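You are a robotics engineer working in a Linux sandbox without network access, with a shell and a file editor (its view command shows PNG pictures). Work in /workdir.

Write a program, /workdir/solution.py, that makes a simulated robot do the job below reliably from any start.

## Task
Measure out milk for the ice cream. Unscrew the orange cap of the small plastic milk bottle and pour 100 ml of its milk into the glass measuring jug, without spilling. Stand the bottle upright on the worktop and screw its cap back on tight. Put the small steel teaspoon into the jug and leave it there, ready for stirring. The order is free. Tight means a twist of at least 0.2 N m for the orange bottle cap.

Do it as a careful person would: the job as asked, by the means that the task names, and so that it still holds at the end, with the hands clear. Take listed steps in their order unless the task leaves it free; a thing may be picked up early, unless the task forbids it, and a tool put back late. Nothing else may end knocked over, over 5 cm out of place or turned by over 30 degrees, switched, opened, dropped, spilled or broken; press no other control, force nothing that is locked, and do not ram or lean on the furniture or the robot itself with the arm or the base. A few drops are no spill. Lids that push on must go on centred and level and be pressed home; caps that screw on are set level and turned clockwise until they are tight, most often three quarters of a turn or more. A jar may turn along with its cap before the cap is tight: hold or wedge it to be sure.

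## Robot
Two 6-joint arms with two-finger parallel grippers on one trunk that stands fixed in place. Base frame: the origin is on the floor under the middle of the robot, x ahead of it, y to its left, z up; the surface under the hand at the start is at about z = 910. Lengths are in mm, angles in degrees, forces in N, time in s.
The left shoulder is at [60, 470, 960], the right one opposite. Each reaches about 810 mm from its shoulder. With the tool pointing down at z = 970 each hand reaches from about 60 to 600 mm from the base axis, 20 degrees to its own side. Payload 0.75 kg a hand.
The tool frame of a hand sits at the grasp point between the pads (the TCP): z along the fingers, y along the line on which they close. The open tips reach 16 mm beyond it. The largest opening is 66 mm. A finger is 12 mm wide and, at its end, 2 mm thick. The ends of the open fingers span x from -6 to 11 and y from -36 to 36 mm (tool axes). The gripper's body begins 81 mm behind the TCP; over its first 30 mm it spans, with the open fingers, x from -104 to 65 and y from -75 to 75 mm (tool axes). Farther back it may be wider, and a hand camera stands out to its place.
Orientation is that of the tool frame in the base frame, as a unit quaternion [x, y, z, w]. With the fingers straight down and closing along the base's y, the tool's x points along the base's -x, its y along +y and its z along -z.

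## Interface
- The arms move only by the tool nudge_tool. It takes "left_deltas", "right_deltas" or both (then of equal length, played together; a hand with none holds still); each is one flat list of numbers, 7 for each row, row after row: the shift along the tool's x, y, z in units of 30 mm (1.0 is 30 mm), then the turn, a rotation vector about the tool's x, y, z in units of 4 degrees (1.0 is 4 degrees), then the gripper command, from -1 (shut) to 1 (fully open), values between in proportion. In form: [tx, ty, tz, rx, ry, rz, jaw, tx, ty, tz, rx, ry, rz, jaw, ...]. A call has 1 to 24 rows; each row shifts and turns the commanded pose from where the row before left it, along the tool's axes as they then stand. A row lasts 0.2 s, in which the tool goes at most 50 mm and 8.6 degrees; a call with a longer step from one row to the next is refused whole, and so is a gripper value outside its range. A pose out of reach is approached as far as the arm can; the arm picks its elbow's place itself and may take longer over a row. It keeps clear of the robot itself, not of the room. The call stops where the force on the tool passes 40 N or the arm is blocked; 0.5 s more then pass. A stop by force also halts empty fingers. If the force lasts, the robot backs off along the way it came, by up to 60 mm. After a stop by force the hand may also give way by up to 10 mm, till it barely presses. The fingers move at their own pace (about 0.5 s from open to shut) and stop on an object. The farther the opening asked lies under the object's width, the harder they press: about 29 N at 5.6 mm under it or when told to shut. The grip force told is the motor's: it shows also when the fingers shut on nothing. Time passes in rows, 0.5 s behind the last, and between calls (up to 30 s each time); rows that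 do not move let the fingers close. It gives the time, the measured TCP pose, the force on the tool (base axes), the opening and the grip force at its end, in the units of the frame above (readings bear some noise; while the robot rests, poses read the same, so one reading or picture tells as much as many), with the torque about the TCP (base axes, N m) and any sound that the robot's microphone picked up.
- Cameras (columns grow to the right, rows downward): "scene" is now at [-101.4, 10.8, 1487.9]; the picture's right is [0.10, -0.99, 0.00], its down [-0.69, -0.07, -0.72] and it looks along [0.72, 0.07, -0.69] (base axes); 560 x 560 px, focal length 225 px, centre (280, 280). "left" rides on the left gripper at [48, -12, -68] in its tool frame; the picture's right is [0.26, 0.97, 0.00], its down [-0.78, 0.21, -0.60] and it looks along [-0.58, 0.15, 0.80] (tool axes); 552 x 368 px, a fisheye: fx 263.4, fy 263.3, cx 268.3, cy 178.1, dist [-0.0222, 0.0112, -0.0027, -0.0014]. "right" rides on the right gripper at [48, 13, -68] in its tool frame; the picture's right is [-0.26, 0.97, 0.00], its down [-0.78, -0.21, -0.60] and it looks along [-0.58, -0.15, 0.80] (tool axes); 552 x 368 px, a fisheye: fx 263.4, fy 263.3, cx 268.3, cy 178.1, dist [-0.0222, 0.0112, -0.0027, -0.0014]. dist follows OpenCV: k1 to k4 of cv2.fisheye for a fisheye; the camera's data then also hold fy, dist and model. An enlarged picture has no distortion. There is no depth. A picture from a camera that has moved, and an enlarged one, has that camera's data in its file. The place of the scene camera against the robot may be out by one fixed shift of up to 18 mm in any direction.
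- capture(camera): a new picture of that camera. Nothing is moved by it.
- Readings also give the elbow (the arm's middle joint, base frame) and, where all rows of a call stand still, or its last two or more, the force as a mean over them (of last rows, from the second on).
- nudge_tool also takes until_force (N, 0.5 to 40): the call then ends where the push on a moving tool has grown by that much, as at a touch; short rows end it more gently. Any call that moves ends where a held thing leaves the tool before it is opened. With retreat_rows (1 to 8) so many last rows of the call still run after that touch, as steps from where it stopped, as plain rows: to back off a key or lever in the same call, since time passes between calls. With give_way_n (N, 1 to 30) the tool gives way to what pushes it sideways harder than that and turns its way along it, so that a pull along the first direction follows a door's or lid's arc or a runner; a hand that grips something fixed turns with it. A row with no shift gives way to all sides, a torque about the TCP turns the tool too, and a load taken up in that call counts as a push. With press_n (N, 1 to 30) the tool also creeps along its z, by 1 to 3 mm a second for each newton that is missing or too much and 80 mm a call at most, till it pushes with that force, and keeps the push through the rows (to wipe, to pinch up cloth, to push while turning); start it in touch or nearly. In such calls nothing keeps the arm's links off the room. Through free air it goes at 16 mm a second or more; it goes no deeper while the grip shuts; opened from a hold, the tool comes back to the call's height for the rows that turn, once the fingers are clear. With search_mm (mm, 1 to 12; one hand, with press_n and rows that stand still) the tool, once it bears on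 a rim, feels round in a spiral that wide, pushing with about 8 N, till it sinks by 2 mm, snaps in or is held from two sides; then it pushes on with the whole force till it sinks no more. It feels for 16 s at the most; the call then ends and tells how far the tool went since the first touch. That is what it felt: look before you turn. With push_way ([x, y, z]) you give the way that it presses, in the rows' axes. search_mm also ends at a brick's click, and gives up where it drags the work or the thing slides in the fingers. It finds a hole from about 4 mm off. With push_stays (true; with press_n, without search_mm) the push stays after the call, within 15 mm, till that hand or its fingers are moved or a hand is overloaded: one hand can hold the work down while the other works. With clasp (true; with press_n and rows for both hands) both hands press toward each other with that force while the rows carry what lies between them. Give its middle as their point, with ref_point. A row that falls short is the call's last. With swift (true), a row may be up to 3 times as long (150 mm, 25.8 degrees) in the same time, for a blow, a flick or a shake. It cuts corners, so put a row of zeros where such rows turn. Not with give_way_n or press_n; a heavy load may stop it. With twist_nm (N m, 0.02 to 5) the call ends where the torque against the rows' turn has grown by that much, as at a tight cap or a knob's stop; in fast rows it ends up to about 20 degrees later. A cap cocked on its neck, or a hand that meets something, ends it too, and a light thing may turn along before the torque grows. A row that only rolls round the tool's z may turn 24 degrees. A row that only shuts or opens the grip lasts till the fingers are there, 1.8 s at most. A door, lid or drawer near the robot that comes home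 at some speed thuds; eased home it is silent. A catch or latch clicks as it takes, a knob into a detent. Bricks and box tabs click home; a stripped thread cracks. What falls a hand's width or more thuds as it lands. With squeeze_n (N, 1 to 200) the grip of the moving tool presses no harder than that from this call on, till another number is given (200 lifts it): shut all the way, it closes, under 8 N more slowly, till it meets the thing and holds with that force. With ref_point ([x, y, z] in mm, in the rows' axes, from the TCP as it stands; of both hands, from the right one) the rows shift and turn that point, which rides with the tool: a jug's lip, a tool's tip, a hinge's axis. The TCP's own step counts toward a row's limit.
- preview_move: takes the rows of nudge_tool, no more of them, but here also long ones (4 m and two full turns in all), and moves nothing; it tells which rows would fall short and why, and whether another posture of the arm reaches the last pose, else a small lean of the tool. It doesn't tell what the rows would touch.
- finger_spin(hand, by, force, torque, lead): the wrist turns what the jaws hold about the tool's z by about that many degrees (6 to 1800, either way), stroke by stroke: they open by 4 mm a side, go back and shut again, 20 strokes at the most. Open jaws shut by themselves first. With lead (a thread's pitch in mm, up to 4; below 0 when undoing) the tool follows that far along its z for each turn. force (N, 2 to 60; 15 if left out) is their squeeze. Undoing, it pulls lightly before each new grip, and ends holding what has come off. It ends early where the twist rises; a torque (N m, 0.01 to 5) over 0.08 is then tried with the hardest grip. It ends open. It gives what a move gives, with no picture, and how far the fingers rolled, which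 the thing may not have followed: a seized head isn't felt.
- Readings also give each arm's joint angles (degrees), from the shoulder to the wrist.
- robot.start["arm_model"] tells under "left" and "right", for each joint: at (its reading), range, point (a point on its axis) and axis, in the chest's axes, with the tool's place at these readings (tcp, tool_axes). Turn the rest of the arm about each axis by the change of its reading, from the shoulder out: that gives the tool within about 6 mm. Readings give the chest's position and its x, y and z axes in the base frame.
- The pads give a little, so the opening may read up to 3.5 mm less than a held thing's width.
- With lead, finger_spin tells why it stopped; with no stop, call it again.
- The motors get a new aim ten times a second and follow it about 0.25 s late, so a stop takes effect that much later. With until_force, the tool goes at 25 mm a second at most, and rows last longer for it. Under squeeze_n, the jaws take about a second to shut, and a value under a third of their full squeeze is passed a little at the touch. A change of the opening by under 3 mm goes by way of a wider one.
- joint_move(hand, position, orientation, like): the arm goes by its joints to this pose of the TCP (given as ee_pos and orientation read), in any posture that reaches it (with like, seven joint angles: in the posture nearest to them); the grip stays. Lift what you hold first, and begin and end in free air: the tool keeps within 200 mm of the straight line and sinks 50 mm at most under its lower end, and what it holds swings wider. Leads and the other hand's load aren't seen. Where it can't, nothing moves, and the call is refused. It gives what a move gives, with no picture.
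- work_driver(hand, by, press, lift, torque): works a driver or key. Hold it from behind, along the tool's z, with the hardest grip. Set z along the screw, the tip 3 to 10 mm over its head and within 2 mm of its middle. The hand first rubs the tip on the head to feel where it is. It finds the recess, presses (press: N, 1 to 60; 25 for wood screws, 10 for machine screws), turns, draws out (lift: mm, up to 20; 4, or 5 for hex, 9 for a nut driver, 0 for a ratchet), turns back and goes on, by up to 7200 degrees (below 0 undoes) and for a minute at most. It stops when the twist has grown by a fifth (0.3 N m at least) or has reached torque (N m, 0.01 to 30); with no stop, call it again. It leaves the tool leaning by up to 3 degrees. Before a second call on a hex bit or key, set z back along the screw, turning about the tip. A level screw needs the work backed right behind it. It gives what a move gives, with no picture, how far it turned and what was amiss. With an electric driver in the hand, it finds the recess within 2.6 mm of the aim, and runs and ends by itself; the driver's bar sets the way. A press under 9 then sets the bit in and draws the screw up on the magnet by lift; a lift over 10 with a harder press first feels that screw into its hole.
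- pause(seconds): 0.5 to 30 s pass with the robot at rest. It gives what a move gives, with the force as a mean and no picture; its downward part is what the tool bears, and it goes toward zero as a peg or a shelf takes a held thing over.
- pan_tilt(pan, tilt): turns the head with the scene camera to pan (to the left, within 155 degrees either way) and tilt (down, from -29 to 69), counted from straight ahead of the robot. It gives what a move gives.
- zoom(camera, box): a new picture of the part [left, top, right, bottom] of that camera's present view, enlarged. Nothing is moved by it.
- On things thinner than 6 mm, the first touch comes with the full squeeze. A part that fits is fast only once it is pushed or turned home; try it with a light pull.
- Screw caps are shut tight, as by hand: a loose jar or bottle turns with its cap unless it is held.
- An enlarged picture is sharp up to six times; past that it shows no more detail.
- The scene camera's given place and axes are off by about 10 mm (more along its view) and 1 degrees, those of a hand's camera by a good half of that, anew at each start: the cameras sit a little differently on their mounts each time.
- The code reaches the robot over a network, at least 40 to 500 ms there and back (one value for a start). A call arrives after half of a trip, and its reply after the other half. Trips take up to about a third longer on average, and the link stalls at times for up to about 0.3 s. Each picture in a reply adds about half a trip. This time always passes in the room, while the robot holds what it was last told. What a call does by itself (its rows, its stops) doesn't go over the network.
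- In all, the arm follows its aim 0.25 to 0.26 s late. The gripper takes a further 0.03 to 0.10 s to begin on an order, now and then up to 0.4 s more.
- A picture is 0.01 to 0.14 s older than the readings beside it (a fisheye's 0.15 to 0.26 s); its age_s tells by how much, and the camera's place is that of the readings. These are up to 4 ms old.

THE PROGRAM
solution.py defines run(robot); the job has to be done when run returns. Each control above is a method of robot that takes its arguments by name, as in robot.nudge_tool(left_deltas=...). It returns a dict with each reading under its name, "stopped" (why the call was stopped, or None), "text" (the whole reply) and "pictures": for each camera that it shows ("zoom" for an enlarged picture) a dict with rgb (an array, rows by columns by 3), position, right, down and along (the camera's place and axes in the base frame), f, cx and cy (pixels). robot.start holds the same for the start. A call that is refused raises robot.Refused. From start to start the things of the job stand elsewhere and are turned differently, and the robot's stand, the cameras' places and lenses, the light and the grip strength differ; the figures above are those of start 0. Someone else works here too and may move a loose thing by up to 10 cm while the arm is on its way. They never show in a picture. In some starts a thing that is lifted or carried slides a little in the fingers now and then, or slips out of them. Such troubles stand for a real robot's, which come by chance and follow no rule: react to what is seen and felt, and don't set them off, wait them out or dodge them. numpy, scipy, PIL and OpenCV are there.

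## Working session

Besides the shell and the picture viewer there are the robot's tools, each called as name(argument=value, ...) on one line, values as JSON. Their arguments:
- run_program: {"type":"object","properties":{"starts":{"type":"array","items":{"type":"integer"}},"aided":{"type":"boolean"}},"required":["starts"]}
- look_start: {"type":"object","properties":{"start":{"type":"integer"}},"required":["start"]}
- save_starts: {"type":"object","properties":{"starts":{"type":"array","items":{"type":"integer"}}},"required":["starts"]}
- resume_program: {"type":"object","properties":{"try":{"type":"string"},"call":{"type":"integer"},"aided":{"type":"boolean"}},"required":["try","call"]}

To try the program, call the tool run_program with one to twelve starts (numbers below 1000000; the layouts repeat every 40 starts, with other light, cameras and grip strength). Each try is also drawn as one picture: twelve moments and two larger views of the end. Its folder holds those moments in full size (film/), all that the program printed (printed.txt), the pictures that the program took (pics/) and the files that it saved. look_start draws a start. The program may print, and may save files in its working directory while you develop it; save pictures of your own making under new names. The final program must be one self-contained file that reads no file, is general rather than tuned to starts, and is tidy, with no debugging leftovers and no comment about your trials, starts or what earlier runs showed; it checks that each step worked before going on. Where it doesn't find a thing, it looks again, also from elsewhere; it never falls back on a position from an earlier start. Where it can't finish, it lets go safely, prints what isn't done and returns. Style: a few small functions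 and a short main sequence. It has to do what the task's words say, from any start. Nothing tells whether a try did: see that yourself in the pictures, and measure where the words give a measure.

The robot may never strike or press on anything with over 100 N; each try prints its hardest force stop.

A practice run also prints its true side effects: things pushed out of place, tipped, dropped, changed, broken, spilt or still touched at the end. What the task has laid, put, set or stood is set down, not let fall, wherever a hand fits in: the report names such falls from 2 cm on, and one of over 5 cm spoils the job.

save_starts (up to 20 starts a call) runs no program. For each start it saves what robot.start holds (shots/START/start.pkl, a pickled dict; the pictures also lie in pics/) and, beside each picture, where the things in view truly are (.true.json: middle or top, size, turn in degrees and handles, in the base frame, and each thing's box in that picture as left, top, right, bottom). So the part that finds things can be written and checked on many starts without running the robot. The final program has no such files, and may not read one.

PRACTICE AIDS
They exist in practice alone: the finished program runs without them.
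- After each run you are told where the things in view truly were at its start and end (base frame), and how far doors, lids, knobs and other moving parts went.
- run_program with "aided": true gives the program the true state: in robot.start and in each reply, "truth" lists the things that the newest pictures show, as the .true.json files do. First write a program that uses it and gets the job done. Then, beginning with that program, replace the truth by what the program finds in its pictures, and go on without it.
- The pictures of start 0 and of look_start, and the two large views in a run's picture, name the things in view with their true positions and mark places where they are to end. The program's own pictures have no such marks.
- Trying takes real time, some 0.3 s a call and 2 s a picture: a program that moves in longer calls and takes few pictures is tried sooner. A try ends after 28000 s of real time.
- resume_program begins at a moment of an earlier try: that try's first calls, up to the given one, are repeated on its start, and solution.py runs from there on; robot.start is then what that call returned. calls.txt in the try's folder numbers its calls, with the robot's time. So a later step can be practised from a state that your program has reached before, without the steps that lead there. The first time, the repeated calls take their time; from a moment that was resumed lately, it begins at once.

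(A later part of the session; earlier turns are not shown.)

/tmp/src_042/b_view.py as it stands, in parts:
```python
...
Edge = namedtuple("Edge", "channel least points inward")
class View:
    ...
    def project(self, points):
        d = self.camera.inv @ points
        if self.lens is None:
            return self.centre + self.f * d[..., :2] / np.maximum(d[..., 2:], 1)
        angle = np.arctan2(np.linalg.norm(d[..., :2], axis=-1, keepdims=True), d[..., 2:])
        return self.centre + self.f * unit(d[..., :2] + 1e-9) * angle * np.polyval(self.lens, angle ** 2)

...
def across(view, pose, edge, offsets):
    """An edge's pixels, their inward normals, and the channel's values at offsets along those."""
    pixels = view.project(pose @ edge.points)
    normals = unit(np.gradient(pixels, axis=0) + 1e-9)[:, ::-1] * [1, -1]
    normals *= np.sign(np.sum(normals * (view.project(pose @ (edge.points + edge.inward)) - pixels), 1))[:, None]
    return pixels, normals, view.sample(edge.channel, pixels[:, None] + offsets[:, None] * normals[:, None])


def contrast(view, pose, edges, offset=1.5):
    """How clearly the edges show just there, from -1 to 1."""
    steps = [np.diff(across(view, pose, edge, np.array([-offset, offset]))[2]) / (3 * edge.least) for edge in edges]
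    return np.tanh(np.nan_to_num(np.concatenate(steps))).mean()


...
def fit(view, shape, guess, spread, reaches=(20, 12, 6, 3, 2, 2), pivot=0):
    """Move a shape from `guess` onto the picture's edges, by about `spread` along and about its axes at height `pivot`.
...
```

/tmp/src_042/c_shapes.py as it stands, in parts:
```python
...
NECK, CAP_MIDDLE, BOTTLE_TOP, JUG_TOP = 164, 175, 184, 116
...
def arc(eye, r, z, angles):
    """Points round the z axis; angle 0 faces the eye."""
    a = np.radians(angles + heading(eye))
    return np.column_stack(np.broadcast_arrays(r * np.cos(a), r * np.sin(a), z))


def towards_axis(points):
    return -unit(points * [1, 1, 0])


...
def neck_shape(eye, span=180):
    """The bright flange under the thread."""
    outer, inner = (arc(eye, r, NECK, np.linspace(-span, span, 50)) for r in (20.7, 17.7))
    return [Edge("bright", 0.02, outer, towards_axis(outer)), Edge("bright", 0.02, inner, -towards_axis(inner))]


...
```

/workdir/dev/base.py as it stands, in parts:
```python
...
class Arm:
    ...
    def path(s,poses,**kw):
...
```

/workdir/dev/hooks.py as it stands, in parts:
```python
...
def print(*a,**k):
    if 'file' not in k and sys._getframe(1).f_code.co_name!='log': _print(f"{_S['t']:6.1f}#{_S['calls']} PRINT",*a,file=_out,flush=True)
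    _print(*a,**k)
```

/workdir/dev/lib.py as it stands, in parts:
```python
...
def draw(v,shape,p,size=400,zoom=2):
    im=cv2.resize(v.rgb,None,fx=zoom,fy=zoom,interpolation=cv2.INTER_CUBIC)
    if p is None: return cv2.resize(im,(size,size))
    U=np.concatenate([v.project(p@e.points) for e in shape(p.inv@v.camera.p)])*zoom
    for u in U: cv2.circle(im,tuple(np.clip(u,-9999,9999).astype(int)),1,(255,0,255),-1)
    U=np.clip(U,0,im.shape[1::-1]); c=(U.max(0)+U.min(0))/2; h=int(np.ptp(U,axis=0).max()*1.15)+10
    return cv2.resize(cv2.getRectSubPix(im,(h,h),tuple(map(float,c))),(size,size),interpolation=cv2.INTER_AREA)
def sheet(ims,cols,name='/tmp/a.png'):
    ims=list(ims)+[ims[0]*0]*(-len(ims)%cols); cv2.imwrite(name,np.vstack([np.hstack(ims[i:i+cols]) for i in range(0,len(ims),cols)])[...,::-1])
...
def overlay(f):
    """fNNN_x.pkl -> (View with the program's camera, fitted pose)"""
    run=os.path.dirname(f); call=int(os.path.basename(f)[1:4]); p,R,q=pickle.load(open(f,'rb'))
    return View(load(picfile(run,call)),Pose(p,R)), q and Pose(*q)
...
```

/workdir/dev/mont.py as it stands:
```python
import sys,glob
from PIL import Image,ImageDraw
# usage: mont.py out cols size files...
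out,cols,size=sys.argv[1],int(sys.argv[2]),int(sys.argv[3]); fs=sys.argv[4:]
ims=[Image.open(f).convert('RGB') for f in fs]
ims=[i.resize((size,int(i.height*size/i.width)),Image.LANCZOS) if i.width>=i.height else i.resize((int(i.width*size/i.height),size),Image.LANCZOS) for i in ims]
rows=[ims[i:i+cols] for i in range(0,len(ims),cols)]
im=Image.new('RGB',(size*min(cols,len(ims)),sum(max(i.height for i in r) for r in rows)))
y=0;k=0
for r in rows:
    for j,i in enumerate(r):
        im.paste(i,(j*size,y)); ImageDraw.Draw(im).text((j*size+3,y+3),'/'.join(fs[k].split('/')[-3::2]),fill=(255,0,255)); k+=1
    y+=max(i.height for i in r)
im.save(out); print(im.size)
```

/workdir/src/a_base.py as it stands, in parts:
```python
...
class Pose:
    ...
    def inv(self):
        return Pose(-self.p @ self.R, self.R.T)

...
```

run_program(starts=[121,124,125,127,128,129,131,133])

```text
start 121: the program ran to its end; ended at 430 s after 255 calls; force stops 0; side effects: none; picture: runs/050_start121/film.png
truly, at the start (base frame, mm): small milk bottle middle [538.0, -357.0, 1000.0], turned 29.0 degrees; glass measuring jug middle [589.0, -43.0, 968.0], turned -93.0 degrees; quartz worktop top [630.0, -90.0, 910.0], turned -90.0 degrees; teaspoon middle [406.0, 71.0, 917.0], turned 154.0 degrees; orange bottle cap middle [538.0, -357.0, 1085.0], turned 29.0 degrees; steel pot middle [661.0, 416.0, 1000.0], turned -64.0 degrees; black pot trivet middle [620.0, 500.0, 919.0], turned -90.0 degrees; top left drawer unit drawer middle [472.0, 572.0, 779.0], slid to 0.0 (shut 0.0, open 475.0); short wooden spoon middle [610.0, 662.0, 918.0], turned 0.0 degrees
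truly, at the end (base frame, mm): small milk bottle middle [349.0, 140.0, 1000.0], turned 85.0 degrees; glass measuring jug middle [577.0, -42.0, 968.0], turned -96.0 degrees; quartz worktop top [630.0, -90.0, 910.0], turned -90.0 degrees; orange bottle cap middle [351.0, 232.0, 919.0], turned 39.0 degrees; steel pot middle [661.0, 416.0, 1000.0], turned -64.0 degrees; black pot trivet middle [620.0, 500.0, 919.0], turned -90.0 degrees; top left drawer unit drawer middle [472.0, 572.0, 779.0], slid to 0.0 (shut 0.0, open 475.0); short wooden spoon middle [610.0, 662.0, 918.0], turned 0.0 degrees
truly, parts that move: top left drawer unit drawer slides from 0 (shut) to 475 (open) mm: 0 at the start, 0 to 0 on the way, 0 at the end; left base cupboard door turns from 0 (shut) to 108 (open) degrees: 0 at the start, 0 to 0 on the way, 0 at the end
  365 milk [0, 0, 0, 0, 0, 28, 63, 81, 96, 97, 95] 78.4
The jug holds 95 ml.
Trying again, as the bottle's neck was not seen.
Trying again, as the bottle's neck was not seen.
Trying again, as the bottle's neck was not seen.
Giving up, as the bottle's neck was not seen.
Not done: close the bottle.

start 124: the program ran to its end; ended at 569 s after 294 calls; force stops 0; side effects: none; picture: runs/050_start124/film.png
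truly, at the start (base frame, mm): small milk bottle middle [535.0, -99.0, 1000.0], turned 155.0 degrees; glass measuring jug middle [576.0, 231.0, 968.0], turned -77.0 degrees; teaspoon middle [392.0, 191.0, 917.0], turned -177.0 degrees; top right drawer unit drawer middle [472.0, -506.0, 779.0], slid to 0.0 (shut 0.0, open 475.0); orange bottle cap middle [535.0, -99.0, 1085.0], turned 155.0 degrees
truly, at the end (base frame, mm): small milk bottle middle [365.0, -142.0, 1000.0], turned 156.0 degrees; glass measuring jug middle [566.0, 237.0, 968.0], turned -74.0 degrees; quartz worktop top [630.0, 160.0, 910.0], turned -90.0 degrees; teaspoon middle [578.0, 215.0, 958.0], turned 168.0 degrees; orange bottle cap middle [365.0, -142.0, 1085.0], turned -145.0 degrees; top right drawer unit drawer middle [472.0, -506.0, 779.0], slid to 0.0 (shut 0.0, open 475.0)
truly, parts that move: top right drawer unit drawer slides from 0 (shut) to 475 (open) mm: 0 at the start, 0 to 0 on the way, 0 at the end
Trying again, as the bottle was moved.
  492 milk [0, 0, 0, 0, 0, 17, 53, 89, 89, 104, 104] 78.7
The jug holds 104 ml.
  526 r set_cap_on True [0.1 0.1 4.1]
  546 tight [-0.  -0.1  0.3]
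All done.

start 125: the program ran to its end; ended at 520 s after 301 calls; force stops 0; side effects: none; picture: runs/050_start125/film.png
truly, at the start (base frame, mm): small milk bottle middle [520.0, -85.0, 1000.0], turned 115.0 degrees; glass measuring jug middle [610.0, 139.0, 968.0], turned 93.0 degrees; quartz worktop top [630.0, 60.0, 910.0], turned -90.0 degrees; teaspoon middle [458.0, 82.0, 917.0], turned -97.0 degrees; steel pot middle [661.0, 566.0, 1000.0], turned -64.0 degrees; black pot trivet middle [620.0, 650.0, 919.0], turned -90.0 degrees; top right drawer unit drawer middle [472.0, -606.0, 779.0], slid to 0.0 (shut 0.0, open 475.0)
truly, at the end (base frame, mm): small milk bottle middle [331.0, -141.0, 1000.0], turned 123.0 degrees; glass measuring jug middle [610.0, 139.0, 968.0], turned 93.0 degrees; quartz worktop top [630.0, 60.0, 910.0], turned -90.0 degrees; teaspoon middle [611.0, 157.0, 958.0], turned 128.0 degrees; orange bottle cap middle [331.0, -141.0, 1085.0], turned 169.0 degrees; steel pot middle [661.0, 566.0, 1000.0], turned -64.0 degrees; black pot trivet middle [620.0, 650.0, 919.0], turned -90.0 degrees; top right drawer unit drawer middle [472.0, -606.0, 779.0], slid to 0.0 (shut 0.0, open 475.0)
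truly, parts that move: top right drawer unit drawer slides from 0 (shut) to 475 (open) mm: 0 at the start, 0 to 0 on the way, 0 at the end
   43 STOPPED stopped in row 1 (left hand): the held thing left the tool; the commanded pose is now the measured one
Trying again, as the teaspoon was not in the fingers.
  450 milk [0, 0, 0, 0, 0, 11, 58, 78, 97, 98] 78.7
The jug holds 98 ml.
  480 r set_cap_on True [-0.2  1.8  3.3]
  498 tight [ 0.1 -0.   0.3]
All done.

start 127: the program ran to its end; ended at 789 s after 546 calls; force stops 0; side effects: none; picture: runs/050_start127/film.png
truly, at the start (base frame, mm): small milk bottle middle [611.0, -198.0, 1000.0], turned -82.0 degrees; glass measuring jug middle [618.0, 79.0, 968.0], turned 84.0 degrees; quartz worktop top [630.0, 60.0, 910.0], turned -90.0 degrees; teaspoon middle [419.0, 202.0, 917.0], turned 110.0 degrees; steel pot middle [661.0, 566.0, 1000.0], turned -64.0 degrees; orange bottle cap middle [611.0, -198.0, 1085.0], turned -82.0 degrees; black pot trivet middle [620.0, 650.0, 919.0], turned -90.0 degrees; top right drawer unit drawer middle [472.0, -606.0, 779.0], slid to 0.0 (shut 0.0, open 475.0)
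truly, at the end (base frame, mm): small milk bottle middle [372.0, -141.0, 1000.0], turned -56.0 degrees; glass measuring jug middle [614.0, 85.0, 968.0], turned 86.0 degrees; quartz worktop top [630.0, 60.0, 910.0], turned -90.0 degrees; teaspoon middle [648.0, 123.0, 973.0], turned -180.0 degrees; orange bottle cap middle [368.0, -241.0, 919.0], turned -104.0 degrees; steel pot middle [661.0, 566.0, 1000.0], turned -64.0 degrees; top right drawer unit drawer middle [472.0, -606.0, 779.0], slid to 0.0 (shut 0.0, open 475.0)
truly, parts that move: top right drawer unit drawer slides from 0 (shut) to 475 (open) mm: 0 at the start, 0 to 0 on the way, 0 at the end; right base cupboard door turns from 0 (shut) to 108 (open) degrees: 0 at the start, 0 to 0 on the way, 0 at the end
   45 STOPPED stopped in row 10 (left hand): the held thing left the tool; the commanded pose is now the measured one
Trying again, as the left hand lost its hold.
Trying again, as the bottle was moved.
  518 milk [0, 0, 0, 0, 5, 15, 65, 88, 100, 99] 77.9
The jug holds 99 ml.
  545 r set_cap_on False [-0.5  2.  17.5]
  571 r set_cap_on False [-3.4  6.1 19.8]
  581 r set_cap_on False [-2.5  0.1 19.6]
  606 r set_cap_on False [-0.4  3.9 20.5]
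  631 r set_cap_on False [-4.7  3.7 21.4]
  641 r set_cap_on False [ 3.1 -0.6 20. ]
  666 r set_cap_on False [-0.7  3.7 21.7]
  684 r set_cap_on False [-4.8 -1.1 20.5]
  699 r set_cap_on False [0.4 0.9 9.7]
  708 r set_cap_on False [-3.8  3.8 21.1]
  718 r set_cap_on False [-1.5 -3.2 20.2]
  729 r set_cap_on False [-0.4  1.2  9.8]
Trying again, as the cap did not go on.
Trying again, as the bottle's neck was not seen.
Trying again, as the bottle's neck was not seen.
Giving up, as the bottle's neck was not seen.
Not done: close the bottle.

start 128: the program ran to its end; ended at 466 s after 253 calls; force stops 0; side effects: none; picture: runs/050_start128/film.png
truly, at the start (base frame, mm): small milk bottle middle [522.0, -65.0, 1000.0], turned 57.0 degrees; glass measuring jug middle [651.0, 250.0, 968.0], turned -76.0 degrees; quartz worktop top [680.0, 110.0, 910.0], turned -90.0 degrees; teaspoon middle [431.0, 292.0, 917.0], turned 174.0 degrees; top right drawer unit drawer middle [522.0, -556.0, 779.0], slid to 0.0 (shut 0.0, open 475.0)
truly, at the end (base frame, mm): small milk bottle middle [349.0, -133.0, 1000.0], turned 69.0 degrees; glass measuring jug middle [651.0, 250.0, 968.0], turned -76.0 degrees; quartz worktop top [680.0, 110.0, 910.0], turned -90.0 degrees; orange bottle cap middle [349.0, -133.0, 1085.0], turned 121.0 degrees; top right drawer unit drawer middle [522.0, -556.0, 779.0], slid to 0.0 (shut 0.0, open 475.0)
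truly, parts that move: top right drawer unit drawer slides from 0 (shut) to 475 (open) mm: 0 at the start, 0 to 0 on the way, 0 at the end; left base cupboard door turns from 0 (shut) to 108 (open) degrees: 0 at the start, 0 to 0 on the way, 0 at the end
  403 milk [0, 0, 0, 0, 0, 8, 55, 83, 96, 104, 104] 78.6
The jug holds 104 ml.
  425 r set_cap_on True [1.  1.7 2.5]
  444 tight [ 0.3 -0.5  0.5]
All done.

start 129: the program ran to its end; ended at 461 s after 248 calls; force stops 0; side effects: none; picture: runs/050_start129/film.png
truly, at the start (base frame, mm): small milk bottle middle [504.0, -96.0, 1000.0], turned -57.0 degrees; glass measuring jug middle [614.0, 205.0, 968.0], turned -100.0 degrees; quartz worktop top [630.0, 60.0, 910.0], turned -90.0 degrees; teaspoon middle [379.0, 57.0, 917.0], turned 33.0 degrees; steel pot middle [661.0, 566.0, 1000.0], turned -64.0 degrees; orange bottle cap middle [504.0, -96.0, 1085.0], turned -57.0 degrees; top right drawer unit drawer middle [472.0, -606.0, 779.0], slid to 0.0 (shut 0.0, open 475.0)
truly, at the end (base frame, mm): small milk bottle middle [358.0, -158.0, 1000.0], turned -53.0 degrees; glass measuring jug middle [614.0, 205.0, 968.0], turned -100.0 degrees; quartz worktop top [630.0, 60.0, 910.0], turned -90.0 degrees; teaspoon middle [612.0, 174.0, 957.0], turned 128.0 degrees; orange bottle cap middle [358.0, -158.0, 1085.0], turned -4.0 degrees; steel pot middle [661.0, 566.0, 1000.0], turned -64.0 degrees; top right drawer unit drawer middle [472.0, -606.0, 779.0], slid to 0.0 (shut 0.0, open 475.0)
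truly, parts that move: top right drawer unit drawer slides from 0 (shut) to 475 (open) mm: 0 at the start, 0 to 0 on the way, 0 at the end
  397 milk [0, 0, 0, 0, 5, 16, 64, 92, 93, 100, 100] 78.0
The jug holds 100 ml.
  419 r set_cap_on True [1.3 1.2 2.8]
  438 tight [-0.1  0.1  0.3]
All done.

start 131: the program ran to its end; ended at 734 s after 411 calls; force stops 0; side effects: none; picture: runs/050_start131/film.png
truly, at the start (base frame, mm): small milk bottle middle [544.0, -32.0, 1000.0], turned -158.0 degrees; glass measuring jug middle [566.0, 158.0, 968.0], turned 43.0 degrees; quartz worktop top [630.0, 60.0, 910.0], turned -90.0 degrees; teaspoon middle [375.0, 187.0, 917.0], turned -112.0 degrees; steel pot middle [661.0, 566.0, 1000.0], turned -64.0 degrees; black pot trivet middle [620.0, 650.0, 919.0], turned -90.0 degrees; top right drawer unit drawer middle [472.0, -606.0, 779.0], slid to 0.0 (shut 0.0, open 475.0)
truly, at the end (base frame, mm): small milk bottle middle [350.0, -115.0, 1000.0], turned -149.0 degrees; glass measuring jug middle [566.0, 158.0, 968.0], turned 43.0 degrees; quartz worktop top [630.0, 60.0, 910.0], turned -90.0 degrees; teaspoon middle [588.0, 170.0, 957.0], turned 132.0 degrees; orange bottle cap middle [350.0, -115.0, 1085.0], turned -106.0 degrees; steel pot middle [661.0, 566.0, 1000.0], turned -64.0 degrees; top right drawer unit drawer middle [472.0, -606.0, 779.0], slid to 0.0 (shut 0.0, open 475.0); black pot trivet middle [620.0, 650.0, 919.0], turned -90.0 degrees
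truly, parts that move: top right drawer unit drawer slides from 0 (shut) to 475 (open) mm: 0 at the start, 0 to 0 on the way, 0 at the end; left base cupboard door turns from 0 (shut) to 108 (open) degrees: 0 at the start, 0 to 0 on the way, 0 at the end
Trying again, as the bottle was moved.
Trying again, as the jug shows only 0 ml.
Trying again, as the milk was not seen to reach its mark.
Trying again, as the milk was not seen to reach its mark.
Giving up on the milk, as the milk was not seen to reach its mark.
  693 r set_cap_on True [-1.6  0.8  3.7]
  712 tight [ 0.3 -0.1  0.6]
Not done: pour the milk.

start 133: the program ran to its end; ended at 510 s after 301 calls; force stops 0; side effects: none; picture: runs/050_start133/film.png
truly, at the start (base frame, mm): small milk bottle middle [490.0, -119.0, 1000.0], turned -40.0 degrees; glass measuring jug middle [613.0, 58.0, 968.0], turned -104.0 degrees; quartz worktop top [630.0, -40.0, 910.0], turned -90.0 degrees; teaspoon middle [438.0, 11.0, 917.0], turned 45.0 degrees; steel pot middle [661.0, 466.0, 1000.0], turned -64.0 degrees; orange bottle cap middle [490.0, -119.0, 1085.0], turned -40.0 degrees; top left drawer unit drawer middle [472.0, 622.0, 779.0], slid to 0.0 (shut 0.0, open 475.0)
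truly, at the end (base frame, mm): small milk bottle middle [340.0, -130.0, 1000.0], turned -33.0 degrees; glass measuring jug middle [613.0, 58.0, 968.0], turned -104.0 degrees; quartz worktop top [630.0, -40.0, 910.0], turned -90.0 degrees; teaspoon middle [610.0, 30.0, 957.0], turned 121.0 degrees; orange bottle cap middle [340.0, -130.0, 1085.0], turned 16.0 degrees; steel pot middle [661.0, 466.0, 1000.0], turned -64.0 degrees; top left drawer unit drawer middle [472.0, 622.0, 779.0], slid to 0.0 (shut 0.0, open 475.0)
truly, parts that move: top left drawer unit drawer slides from 0 (shut) to 475 (open) mm: 0 at the start, 0 to 0 on the way, 0 at the end; right base cupboard door turns from 0 (shut) to 108 (open) degrees: 0 at the start, 0 to 0 on the way, 0 at the end; left base cupboard door turns from 0 (shut) to 108 (open) degrees: 0 at the start, 0 to 0 on the way, 0 at the end; kitchen scale tare button slides from 0 (shut) to 2 (open) mm: -0 at the start, -0 to -0 on the way, -0 at the end
Trying again, as the hand did not see the teaspoon.
  437 milk [0, 0, 0, 0, 0, 5, 56, 74, 101, 101] 79.0
The jug holds 101 ml.
  468 r set_cap_on True [-0.3  1.4  4. ]
  487 tight [ 0.2 -0.4  0.6]
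All done.
```

```bash
cd /workdir && grep -E "neck|seat|touch|grip|MARK|PRINT|find jug" runs/050_start121/log.txt | sed -n '/MARK m1/,$p' | cut -c1-170 | head -50; ls runs/050_start121/*neck*jpg
```

```text
 184.8#131 MARK m1 131
 194.6#136 r seat True 58.3 (array([ 4.6, -0.1, 68.7]), array([ 0.3,  0.3, -0. ])) 
 197.7#138 r seat True 58.3 (array([ 4.9, -0.1, 68.9]), array([ 0.1,  0.5, -0. ])) 
 197.7#139 find jug 0.78 [587.  -78.1 909.9] r[  0.   -0.  -96.5] 
 213.8#144 find jug 0.77 [587.  -78.1 909.9] r[  0.   -0.  -96.4] 
 213.8#145 r seat True 58.3 (array([ 4.7,  0.2, 68.9]), array([-0.1,  0.2, -0. ])) 
 228.1#150 find jug 0.78 [587.1 -78.1 909.8] r[  0.   -0.  -96.3] 
 228.1#151 r seat True 58.3 (array([ 4.8,  0.2, 68.9]), array([-0.1,  0.2, -0. ])) 
 242.2#156 find jug 0.78 [587.  -78.1 909.9] r[  0.   -0.  -96.5] 
 242.2#157 r seat True 58.3 (array([ 4.8,  0.2, 68.8]), array([-0. ,  0.4, -0. ])) 
 256.6#162 find jug 0.74 [587.1 -78.1 909.8] r[  0.   -0.  -96.5] 
 256.6#163 r seat True 58.3 (array([ 4.8,  0.2, 68.8]), array([-0. ,  0.4, -0. ])) 
 270.8#168 find jug 0.69 [587.2 -78.2 909.8] r[  0.   -0.1 -96.8] 
 270.8#169 r seat True 58.3 (array([ 3.4,  0.4, 66.9]), array([ 1.5,  2. , -0. ])) 
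 284.8#174 find jug 0.62 [588.1 -78.2 909.3] r[  0.1  -0.1 -96.6] 
 284.8#175 r seat True 58.3 (array([ 3.3,  0.4, 66.8]), array([1.7, 2.2, 0. ])) 
 298.9#180 find jug 0.61 [587.3 -78.2 909.7] r[  0.   -0.  -96.6] 
 298.9#181 r seat True 58.3 (array([ 3.4,  0.4, 66.9]), array([1.7, 2.1, 0. ])) 
 313.0#186 find jug 0.61 [587.2 -78.1 909.8] r[  0.   -0.  -96.6] 
 313.0#187 r seat True 58.1 (array([ 3.2,  0.4, 66.8]), array([1.7, 2.1, 0. ])) 
 326.8#192 find jug 0.61 [587.2 -78.2 909.8] r[  0.   -0.  -96.6] 
 326.8#193 r seat True 58.1 (array([ 3.3,  0.4, 66.9]), array([1.7, 2. , 0. ])) 
 340.5#198 find jug 0.61 [587.2 -78.1 909.8] r[  0.   -0.  -96.6] 
 353.1#202 r seat True 58.1 (array([ 4.9, -0.1, 68.8]), array([0.3, 0.6, 0. ])) 
 361.2#209 r touch True [ 0.1  0.8 -0.7]
 363.4#210 r grip 1 65.9
 364.8#211 r grip -1 58.3
 364.8#212 r seat True 58.3 (array([ 3.3,  0.1, 66.8]), array([ 1.8,  1.3, -0. ])) 
 364.8#213 find jug 0.72 [587.1 -78.3 909.9] r[ -0.   -0.1 -96.7] 
 364.8#214 find jug 0.72 [587.2 -78.2 909.8] r[  0.   -0.1 -96.6] 
 364.8#214 MARK m2 214
 364.8#214 PRINT The jug holds 95 ml.
 373.0#217 l capseat 38.8 [-0.3  1.9  9.6] 
 373.0#218 fit neck_shape 0.17 [355.2 159.4 909.7] r[ -0.   -0.  -41.1] d [ 0.2 -0.7 -0. ]
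 373.0#218 PRINT Trying again, as the bottle's neck was not seen.
 378.3#222 l capseat 38.8 [-0.3  1.9  9.6] 
 378.3#223 fit neck_shape 0.23 [355.4 157.6 909.7] r[ -0.   -0.  -41.1] d [ 0.4 -1.   0. ]
 378.3#223 PRINT Trying again, as the bottle's neck was not seen.
 383.9#227 l capseat 38.8 [-0.3  1.9  9.6] 
 383.9#228 fit neck_shape 0.18 [355.2 157.6 909.7] r[  0.   -0.  -41.1] d [ 0.2 -1.   0. ]
 383.9#228 PRINT Trying again, as the bottle's neck was not seen.
 389.4#232 l capseat 38.8 [-0.3  1.9  9.7] 
 389.4#233 fit neck_shape 0.19 [355.1 157.8 909.7] r[  0.   -0.  -41.1] d [ 0.1 -0.8  0. ]
 389.4#233 PRINT Giving up, as the bottle's neck was not seen.
 405.1#245 l touch True [1.  3.  7.2]
 406.6#246 l grip 1 64.6
 411.4#249 r grip 1 66.0
 430.1#255 PRINT Not done: close the bottle.
runs/050_start121/f218_neck_shape.jpg
runs/050_start121/f223_neck_shape.jpg
runs/050_start121/f228_neck_shape.jpg
runs/050_start121/f233_neck_shape.jpg
```

```bash
cd /workdir && python3 dev/mont.py /tmp/a.png 4 330 $(ls runs/050_start121/*neck*jpg | head -2) $(ls runs/050_start121/*held_cap*jpg | tail -2) $(ls runs/050_start127/*neck*jpg | sed -n '1,3p;$p') $(ls runs/050_start127/*held_cap*jpg | sed -n '1,3p;$p')
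```

```text
(1320, 880)
```

View /tmp/a.png

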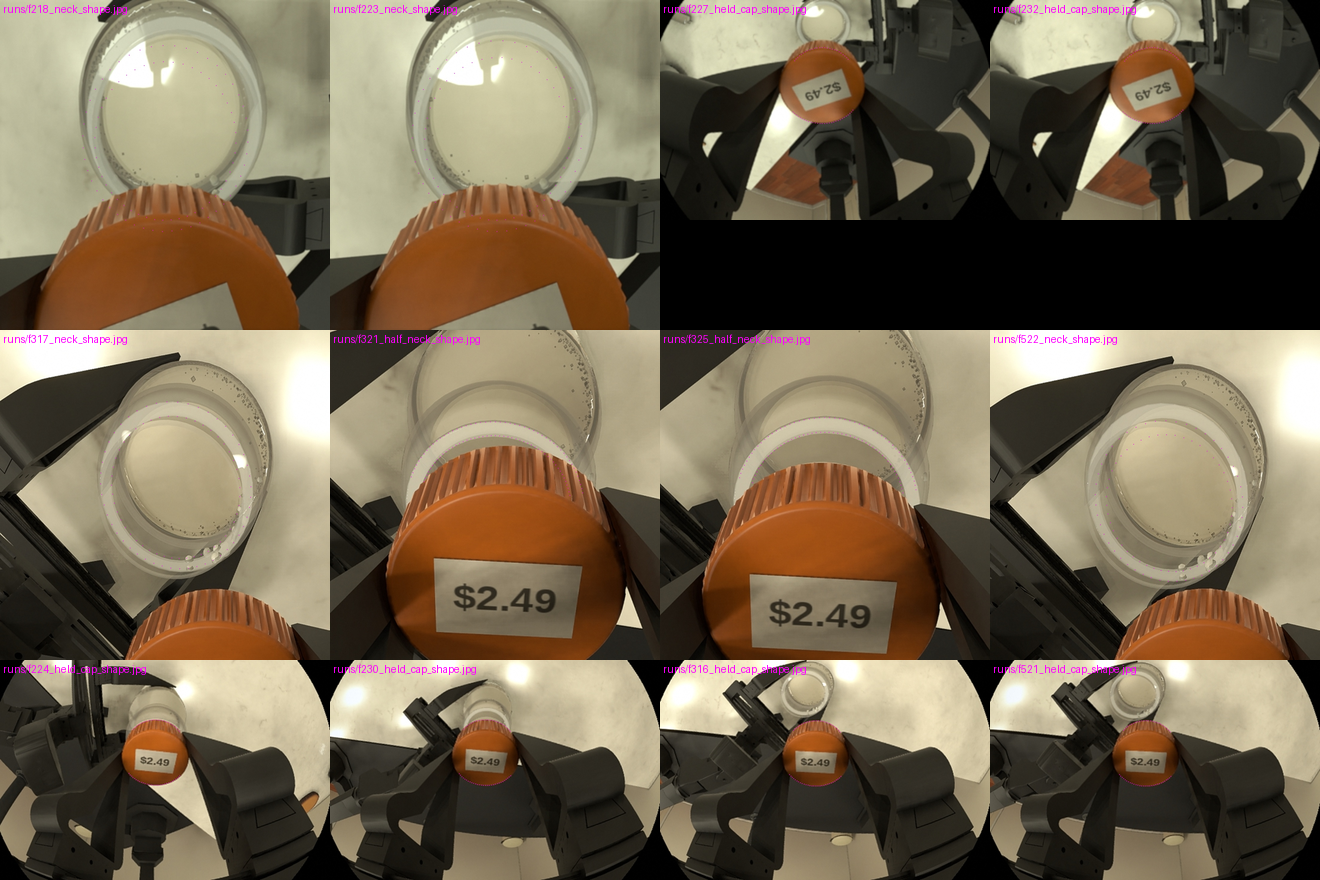

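```bash
cd /workdir && grep -E "neck|capseat|set_cap_on|MARK|PRINT|twist| l seat|touch" runs/050_start127/log.txt | sed -n '/bottle was moved/,$p' | grep -v " l seat True" | cut -c1-130 | head -42; sed -n '/^ *5[23][0-9]\.[0-9]#3[12]/p' runs/050_start127/log.txt | grep " r p=" | cut -c1-170 | head -8; grep " l seat" runs/050_start127/log.txt | tail -3; grep slack runs/050_start127/log.txt | grep " r " | tail -4; sed -n '/cap_shape/p' runs/050_start127/log.txt | grep -v held| cut -c1-150
cat > /tmp/z.py <<'E'
import sys,glob,re; sys.path.insert(0,'/workdir/dev')
from lib import *
for d in sorted(glob.glob('runs/050_*')):
    out=[]
    for f in sorted(glob.glob(d+'/f*neck_shape.pkl'))[:5]:
        v,p=overlay(f); sh=half_neck_shape if 'half' in f else neck_shape
        q,s=fit(v,sh,p,(3,3,6,.01,.01,.01),(12,6,3,3)); out.append((float(round(q.p[2]-p.p[2],1)),float(round(s,2))))
    print(d,out)
E
python3 /tmp/z.py
```

```text
 251.2#171 PRINT Trying again, as the bottle was moved.
 328.1#224 r capseat 39.0 [ 0.2 -0.8  9.3] 
 341.0#227 twist None -157.0 [ 0.2 -0.2 -0. ]
 343.4#230 r capseat 39.0 [ 0.5 -0.3  8.5] 
 343.4#230 MARK m1 230
 512.6#305 l touch True [4.3 2.1 0.1]
 517.5#312 MARK m2 312
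 517.5#312 PRINT The jug holds 99 ml.
 528.2#316 r capseat 38.8 [-0.2 -0.4  8.6] 
 528.2#317 fit neck_shape 0.43 [ 383.6 -144.   911.7] r[  0.    0.  -40.1] d [0.4 0.2 0. ]
 528.2#317 r neck cap-neck [-29.5 -16.8  41.8] true 
 534.4#320 r capseat 38.8 [-0.1 -0.3  8.2] 
 534.4#321 fit half_neck_shape 0.63 [ 381.4 -144.4  911.7] r[  0.    0.  -40.1] d [-0.7  1.1  0. ]
 534.4#321 r neck cap-neck [ 3.9 -2.8 21.8] true 
 538.5#324 r capseat 38.8 [ 0.  -0.3  7.9] 
 538.5#325 fit half_neck_shape 0.48 [ 381.4 -144.3  911.7] r[  0.    0.  -40.1] d [0.  0.1 0. ]
 538.5#325 r neck cap-neck [-1.3 -0.1 20. ] true 
 542.4#328 r capseat 38.8 [ 0.  -0.3  8. ] 
 542.4#329 fit half_neck_shape 0.5 [ 381.3 -144.2  911.7] r[  0.    0.  -40.1] d [-0.1  0.1  0. ]
 542.4#329 r neck cap-neck [ 0.5 -0.2 21.5] true 
 545.4#330 r set_cap_on False [-0.5  2.  17.5]
 548.4#333 r capseat 38.8 [-0.1 -0.2  8.3] 
 548.4#334 fit half_neck_shape 0.59 [ 382.8 -144.1  911.7] r[  0.    0.  -40.1] d [-0.8  1.3  0. ]
 548.4#334 r neck cap-neck [ 1.4 -3.9 19. ] true 
 552.3#337 r capseat 38.8 [-0.1 -0.4  8.2] 
 552.3#338 fit half_neck_shape 0.48 [ 382.7 -144.   911.7] r[  0.    0.  -40.1] d [-0.   0.2  0. ]
 552.3#338 r neck cap-neck [-1.5  1.5 19.9] true 
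 556.1#341 r capseat 38.8 [-0.1 -0.2  8.2] 
 556.1#342 fit half_neck_shape 0.45 [ 382.1 -144.1  911.7] r[  0.    0.  -40.1] d [-0.6 -0.1  0. ]
 556.1#342 r neck cap-neck [ 1.2 -0.5 20.6] true 
 560.1#345 r capseat 38.8 [-0.1 -0.4  8.2] 
 560.1#346 fit half_neck_shape 0.45 [ 382.1 -144.3  911.7] r[  0.   -0.  -40.1] d [-0.1 -0.2  0. ]
 560.1#346 r neck cap-neck [-0.7  1.8 21.1] true 
 564.1#349 r capseat 38.8 [-0.1 -0.1  8.1] 
 564.1#350 fit half_neck_shape 0.46 [ 381.9 -144.4  911.7] r[  0.   -0.  -40.1] d [-0.2 -0.1  0. ]
 564.1#350 r neck cap-neck [ 1.2  0.  20.7] true 
 567.9#353 r capseat 38.8 [-0.1 -0.3  8.2] 
 567.9#354 fit half_neck_shape 0.41 [ 381.5 -144.2  911.7] r[  0.   -0.  -40.1] d [-0.3  0.2  0. ]
 567.9#354 r neck cap-neck [-0.7  1.5 21.7] true 
 570.7#355 r set_cap_on False [-3.4  6.1 19.8]
 573.8#358 r capseat 38.8 [-0.1 -0.2  8.4] 
 573.8#359 fit half_neck_shape 0.44 [ 383.  -144.4  911.7] r[  0.    0.  -40.1] d [-0.6  1.1  0. ]
 527.1#314 r p=[ 355.9 -159.4 1163. ] dp=[0.2 2.  3. ] dR=[ 0.3 -0.5  0.1] q=[  48   20   42   -2  118 -156] F=[-14.9, -16.6, -19.0] M=[0.27, -0.23, -0.01] w=38.8
 528.2#315 r p=[ 354.4 -161.  1137.1] dp=[-1.2  0.3 -0.1] dR=[-0.2  0.   0.4] q=[  48   17   53   -2  111 -157] F=[16.5, 17.6, 13.9] M=[-0.24, 0.18, -0.06] w=38.8
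 532.8#318 r p=[ 385.8 -147.3 1128.4] dp=[ 2.  -3.1  1.1] dR=[-0.1 -0.1  0.1] q=[  46   25   41   -2  114 -158] F=[-18.3, -17.0, -16.1] M=[0.24, -0.18, 0.01] w=38.8
 534.4#319 r p=[ 385.5 -147.4 1116.8] dp=[ 1.6 -3.2  2.5] dR=[-0. -0.  0.] q=[  46   24   46   -2  111 -158] F=[19.5, 19.1, 14.6] M=[-0.2, 0.28, -0.01] w=38.8
 536.8#322 r p=[ 382.1 -144.4 1128.7] dp=[ 0.9 -2.1  1.4] dR=[ 0.2  0.3 -0.3] q=[  46   25   41   -1  114 -157] F=[-16.6, -18.7, -16.9] M=[0.14, -0.29, 0.02] w=38.8
 538.5#323 r p=[ 380.6 -144.9 1114.6] dp=[-0.6 -2.6  0.3] dR=[ 0.   0.4 -0.4] q=[  46   23   47   -1  110 -157] F=[19.3, 19.8, 14.7] M=[-0.22, 0.28, 0.02] w=38.8
 476.4#288 l seat True 57.4 (array([ 9. ,  0.2, 65.7]), array([-0.7,  1.3, -0.1])) 
 504.5#298 l seat True 56.5 (array([13.4,  0.2, 67.8]), array([ 0.3,  2.4, -0. ])) 
 517.5#310 l seat True 60.0 (array([ 0.1, -0. , 67.6]), array([ 0.3,  0.3, -0. ])) 
 220.8#149 r slack [-0.  -0.  -0.4  1.1 -0.6 -1.7] [ 383.7 -141.2]
 226.2#151 r slack [-0.8  0.2 -1.3  2.   0.3 -2.1] [ 378.9 -137.6]
 275.8#183 r slack [-0.8  0.4 -1.2  1.9  0.1 -2.1] [ 382.5 -145.7]
 281.1#185 r slack [-1.4  0.7 -1.9  2.   0.4 -2.4] [ 381.9 -141.7]
 317.2#211 fit cap_shape 0.97 [ 378.7 -150.4  909.1] r[ 0.   0.  -0.1] d [-2.9 -8.5 -0.9]
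 319.0#213 fit cap_shape 0.89 [ 379.4 -149.5  910.7] r[ 0.   0.  -0.1] d [0.8 0.9 1.6]
 321.6#216 fit cap_shape 0.79 [ 380.2 -149.1  912.7] r[ 0.   0.  -0.1] d [0.7 0.4 1.9]
 323.9#219 fit cap_shape 0.79 [ 379.3 -149.3  912. ] r[ 0.   0.  -0.1] d [-0.9 -0.1 -0.7]
 326.1#222 fit cap_shape 0.89 [ 379.8 -149.3  911.3] r[ 0.   0.  -0.1] d [ 0.5  0.  -0.6]
runs/050_start121 [(4.1, 0.25), (0.7, 0.27), (0.9, 0.24), (-1.9, 0.19)]
runs/050_start124 [(0.3, 0.68), (2.4, 0.86), (2.2, 0.96), (2.4, 0.95)]
runs/050_start125 [(0.3, 0.74), (1.0, 0.95), (1.3, 0.98), (1.2, 0.97)]
runs/050_start127 [(2.8, 0.8), (3.8, 0.79), (4.3, 1.0), (4.8, 0.96), (4.1, 0.86)]
runs/050_start128 [(-0.4, 0.62), (0.5, 0.95)]
runs/050_start129 [(0.4, 0.66), (1.2, 0.96)]
runs/050_start131 [(0.3, 0.88), (1.4, 0.87), (1.2, 0.9), (1.5, 0.97)]
runs/050_start133 [(1.1, 0.67), (1.5, 0.68), (1.3, 0.94), (1.2, 0.7), (1.3, 0.85)]
```

```bash
cd /workdir && cat > /tmp/z.py <<'E'
import sys,glob,re; sys.path.insert(0,'/workdir/dev')
from lib import *
def shp(ch,least,span):
    def f(eye):
        outer, inner = (arc(eye, r, NECK, np.linspace(-span, span, 50)) for r in (20.7, 17.7))
        return [Edge(ch, least, outer, towards_axis(outer)), Edge(ch, least, inner, -towards_axis(inner))]
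    return f
ims=[]
for d in sorted(glob.glob('runs/050_*')+glob.glob('runs/042_*')+glob.glob('runs/038_*')):
    out=[]
    for f in sorted(glob.glob(d+'/f*neck_shape.pkl'))[:2]:
        v,p=overlay(f); span=72 if 'half' in f else 180
        v.channels['blue']=-v.channels['orange']; v.channels['white']=v.channels['bright']-v.channels['orange']
        row=[]
        for ch in('bright','blue','white'):
            q,s=fit(v,shp(ch,.02,span),p,(3,3,4,.01,.01,.01),(12,6,3,3))
            st=[np.nanmedian(np.diff(across(v,q,e,np.array([-3,3]))[2])) for e in shp(ch,.02,span)(q.inv@v.camera.p)]
            row.append(f"{s:.2f}({st[0]:.2f},{st[1]:.2f})")
            if ch=='white' and span==180: ims.append(draw(v,shp(ch,.02,span),q,220,2))
        out.append(' '.join(row))
    print(d[-8:],' | '.join(out))
sheet(ims,6)
E
python3 /tmp/z.py
```

```text
8_start1 0.75(0.23,0.19) 0.73(0.06,0.07) 0.80(0.28,0.28) | 0.93(0.19,0.18) 0.94(0.06,0.08) 0.94(0.26,0.26)
_start14 0.77(0.24,0.20) 0.82(0.07,0.07) 0.79(0.31,0.28) | 0.91(0.25,0.23) 0.89(0.08,0.10) 0.89(0.33,0.34)
_start33 0.69(0.30,0.24) 0.65(0.07,0.07) 0.71(0.41,0.32) | 0.96(0.25,0.27) 0.94(0.07,0.10) 0.95(0.32,0.37)
start105 0.61(0.21,0.21) 0.56(0.06,0.07) 0.60(0.27,0.30) | 0.77(0.21,0.24) 0.72(0.07,0.10) 0.79(0.28,0.35)
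start106 0.76(0.21,0.21) 0.77(0.06,0.07) 0.77(0.26,0.29) | 0.94(0.18,0.17) 0.93(0.06,0.08) 0.94(0.24,0.25)
start110 0.69(0.18,0.21) 0.73(0.06,0.06) 0.80(0.26,0.30) | 0.98(0.18,0.18) 0.99(0.06,0.08) 0.98(0.25,0.27)
start112 0.66(0.20,0.19) 0.65(0.06,0.07) 0.67(0.26,0.26) | 0.90(0.21,0.24) 0.89(0.07,0.10) 0.91(0.28,0.34)
start115 0.68(0.25,0.21) 0.72(0.06,0.07) 0.72(0.31,0.30) | 0.97(0.19,0.18) 0.97(0.06,0.09) 0.97(0.25,0.27)
start135 0.77(0.21,0.14) 0.70(0.05,0.05) 0.79(0.26,0.19) | 0.99(0.17,0.18) 0.96(0.06,0.08) 0.99(0.23,0.26)
start121 0.23(0.05,-0.00) 0.15(0.01,0.00) 0.25(0.08,-0.00) | 0.27(0.03,0.01) 0.13(-0.00,0.00) 0.27(0.04,0.00)
start124 0.68(0.25,0.25) 0.74(0.07,0.07) 0.76(0.33,0.35) | 0.86(0.24,0.22) 0.86(0.08,0.10) 0.84(0.32,0.32)
start125 0.74(0.23,0.24) 0.71(0.06,0.06) 0.76(0.29,0.31) | 0.95(0.25,0.25) 0.75(0.06,0.09) 0.97(0.31,0.35)
start127 0.80(0.26,0.24) 0.75(0.07,0.08) 0.79(0.34,0.34) | 0.79(0.25,0.23) 0.76(0.08,0.10) 0.78(0.33,0.35)
start128 0.62(0.26,0.24) 0.67(0.07,0.08) 0.61(0.33,0.32) | 0.95(0.24,0.23) 0.96(0.07,0.10) 0.96(0.32,0.35)
start129 0.66(0.25,0.26) 0.67(0.07,0.07) 0.73(0.32,0.33) | 0.96(0.25,0.26) 0.78(0.07,0.10) 0.96(0.32,0.37)
start131 0.88(0.34,0.31) 0.87(0.06,0.07) 0.89(0.40,0.39) | 0.86(0.30,0.40) 0.86(0.07,0.08) 0.87(0.36,0.48)
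start133 0.67(0.22,0.18) 0.68(0.06,0.06) 0.68(0.29,0.23) | 0.68(0.18,0.14) 0.64(0.08,0.09) 0.64(0.26,0.32)
```

View /tmp/a.png

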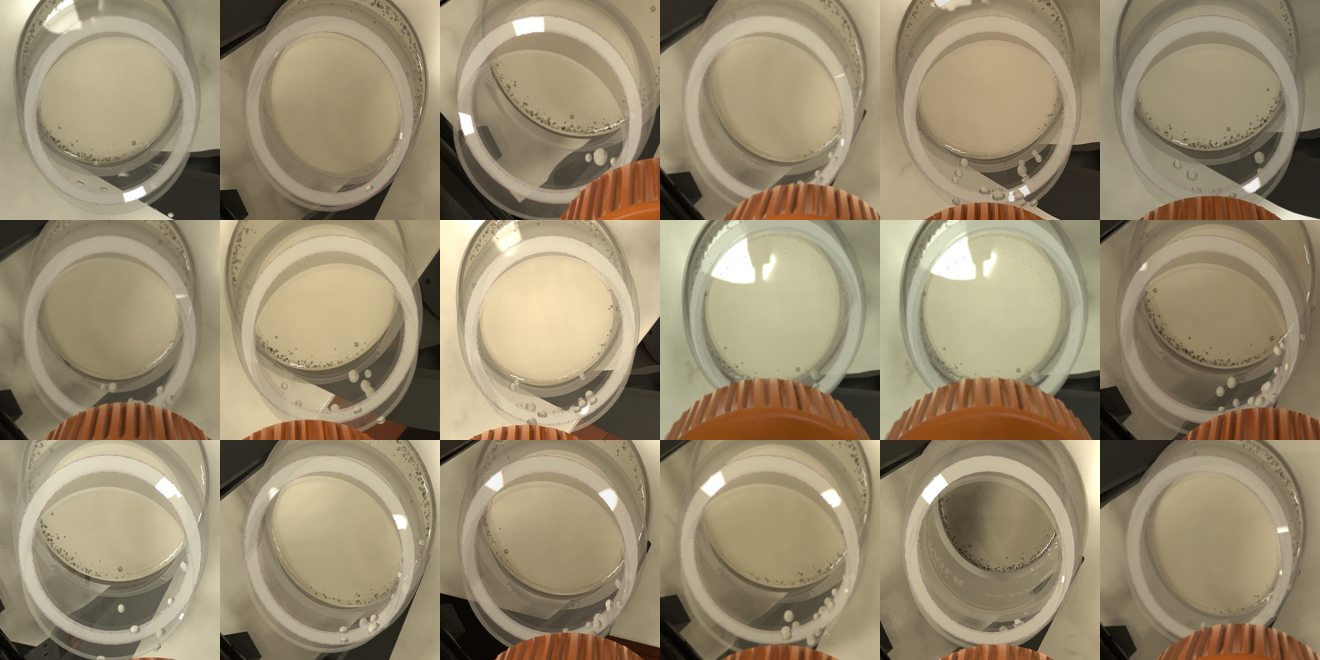

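```bash
cd /workdir && cat > /tmp/z.py <<'E'
import sys,glob,re; sys.path.insert(0,'/workdir/dev')
from lib import *
v,p=overlay('runs/050_start121/f218_neck_shape.pkl')
print(v.rgb.shape, p.inv@v.camera.p)
n=lambda c,lo,hi:np.repeat(np.uint8(np.clip((c-lo)/(hi-lo),0,1)*255)[...,None],3,2)
im=v.rgb.copy()
for e in neck_shape(p.inv@v.camera.p):
    for u in v.project(p@e.points): cv2.circle(im,tuple(u.astype(int)),1,(255,0,255),-1)
sheet([cv2.resize(i,(440,440)) for i in (im,n(v.channels['bright'],-.5,.2),n(-v.channels['orange'],-.08,.15))],3)
E
python3 /tmp/z.py; grep -E "MARK m1" -B12 runs/050_start121/log.txt | cut -c1-170 | grep -v " p=" 
```

```text
(552, 552, 3) [ 19.43  -1.91 297.99]
 167.2#123 fit cap_shape 0.53 [352.  154.2 910. ] r[-0.  -0.  -1.1] d [ 0.1 -0.1  1.1]
 169.2#124 l grip -1 39.4
 169.2#125 fit held_cap_shape 0.75 [352.  154.1 909.7] r[-0.  -0.  -1.1] d [-0.9  0.3 -1.3]
 169.2#125 l capseat 39.4 [-0.   1.6  9.6] 
 182.2#128 twist None 161.0 [ 0.4  0.2 -0. ]
 184.8#131 fit held_cap_shape 0.68 [352.9 157.9 937.8] r[  0.7   0.8 -41.2] d [-0.7  0.7 -0.7]
 184.8#131 l capseat 39.0 [0.1 2.  9.2] 
 184.8#131 MARK m1 131
```

View /tmp/a.png

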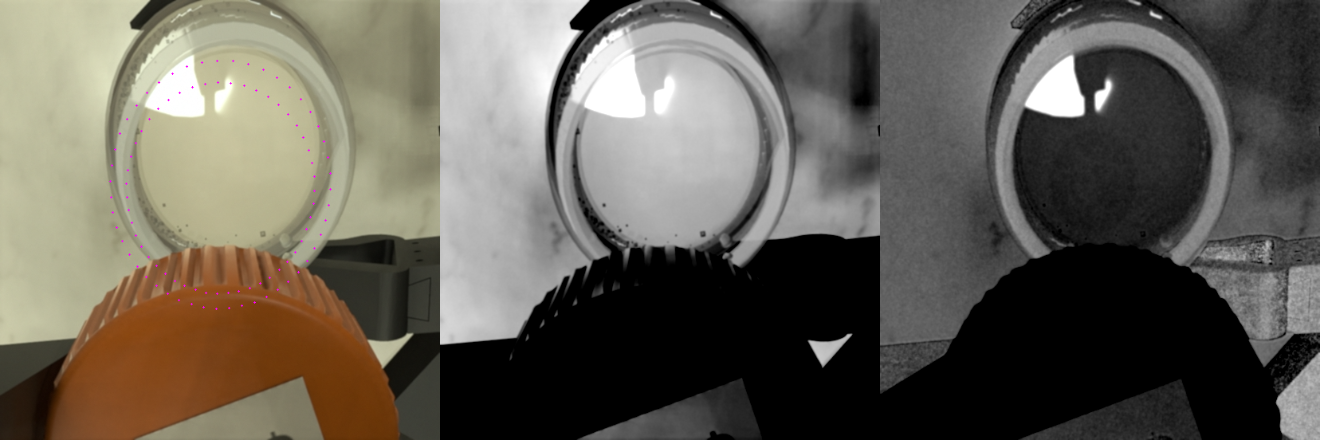

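```bash
cd /workdir && cat > /tmp/z.py <<'E'
import sys,glob,re; sys.path.insert(0,'/workdir/dev')
from lib import *
def shp(ch,least,span):
    def f(eye):
        outer, inner = (arc(eye, r, NECK, np.linspace(-span, span, 50)) for r in (20.7, 17.7))
        return [Edge(ch, least, outer, towards_axis(outer)), Edge(ch, least, inner, -towards_axis(inner))]
    return f
for d in sorted(glob.glob('runs/050_*')+glob.glob('runs/042_*')+glob.glob('runs/038_*')):
    out=[]
    for f in sorted(glob.glob(d+'/f*neck_shape.pkl'))[:2]:
        vz,p=overlay(f); span=72 if 'half' in f else 180; c=int(os.path.basename(f)[1:4])
        v,_=overlay(f'{d}/f{c-1:03d}_held_cap_shape.pkl')
        v.channels['blue']=-v.channels['orange']; v.channels['white']=v.channels['bright']/4-v.channels['orange']
        w=15 if span==180 else 6; S=np.array(list(product(np.arange(-w,w+1,1.5),repeat=2)))+.5
        row=[]
        for ch,least in(('bright',.02),('blue',.012),('white',.02)):
            s=shp(ch,least,span); sc=np.array([contrast(v,p+[x,y,0],s((p+[x,y,0]).inv@v.camera.p),2) for x,y in S]); b=S[sc.argmax()]
            far=np.linalg.norm(S-b,axis=1)>3.5
            row.append(f"{np.linalg.norm(b):.0f}:{sc.max():.2f}/{sc[far].max():.2f}")
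        out.append(' '.join(row))
    print(d[-8:],' | '.join(out))
E
python3 /tmp/z.py
```

```text
8_start1 1:0.83/0.23 1:0.80/0.15 1:0.82/0.15 | 1:0.97/0.26 1:0.91/0.26 1:0.93/0.29
_start14 1:0.80/0.17 1:0.84/0.13 1:0.84/0.11 | 1:0.93/0.27 1:0.92/0.32 1:0.92/0.31
_start33 1:0.96/0.41 1:0.82/0.33 1:0.88/0.35 | 1:0.99/0.33 1:0.96/0.41 1:0.97/0.43
start105 1:0.79/0.27 1:0.69/0.23 1:0.71/0.26 | 1:0.89/0.30 1:0.75/0.35 1:0.78/0.33
start106 1:0.92/0.19 1:0.86/0.22 1:0.90/0.21 | 1:0.99/0.35 1:0.89/0.35 1:0.92/0.37
start110 1:0.87/0.19 1:0.79/0.18 1:0.83/0.17 | 1:0.98/0.44 1:0.92/0.32 1:0.94/0.32
start112 1:0.80/0.19 1:0.73/0.15 1:0.76/0.16 | 1:0.95/0.29 1:0.88/0.34 1:0.90/0.34
start115 1:0.81/0.23 1:0.85/0.17 1:0.86/0.21 | 1:0.98/0.33 1:0.94/0.26 1:0.95/0.27
start135 1:0.74/0.24 1:0.77/0.13 1:0.79/0.20 | 1:0.99/0.31 1:0.95/0.26 1:0.95/0.28
start121 1:0.25/0.20 6:0.43/0.29 6:0.36/0.28 | 1:0.29/0.17 4:0.40/0.26 4:0.32/0.27
start124 1:0.98/0.43 1:0.85/0.16 1:0.91/0.28 | 1:0.85/0.35 1:0.84/0.35 1:0.84/0.34
start125 1:0.94/0.36 1:0.82/0.25 1:0.90/0.30 | 1:0.98/0.28 1:0.91/0.29 1:0.94/0.27
start127 1:0.95/0.20 1:0.87/0.20 1:0.92/0.22 | 1:0.88/0.28 1:0.77/0.34 1:0.80/0.31
start128 1:0.95/0.43 1:0.80/0.18 1:0.85/0.31 | 1:0.97/0.26 1:0.96/0.32 1:0.96/0.32
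start129 1:0.99/0.35 1:0.91/0.17 1:0.95/0.29 | 1:0.98/0.26 1:0.96/0.31 1:0.96/0.29
start131 1:1.00/0.28 1:0.93/0.18 1:0.98/0.21 | 1:0.95/0.21 1:0.85/0.39 1:0.90/0.35
start133 1:0.66/0.15 1:0.65/0.24 1:0.68/0.16 | 1:0.77/0.34 1:0.70/0.43 1:0.71/0.40
```

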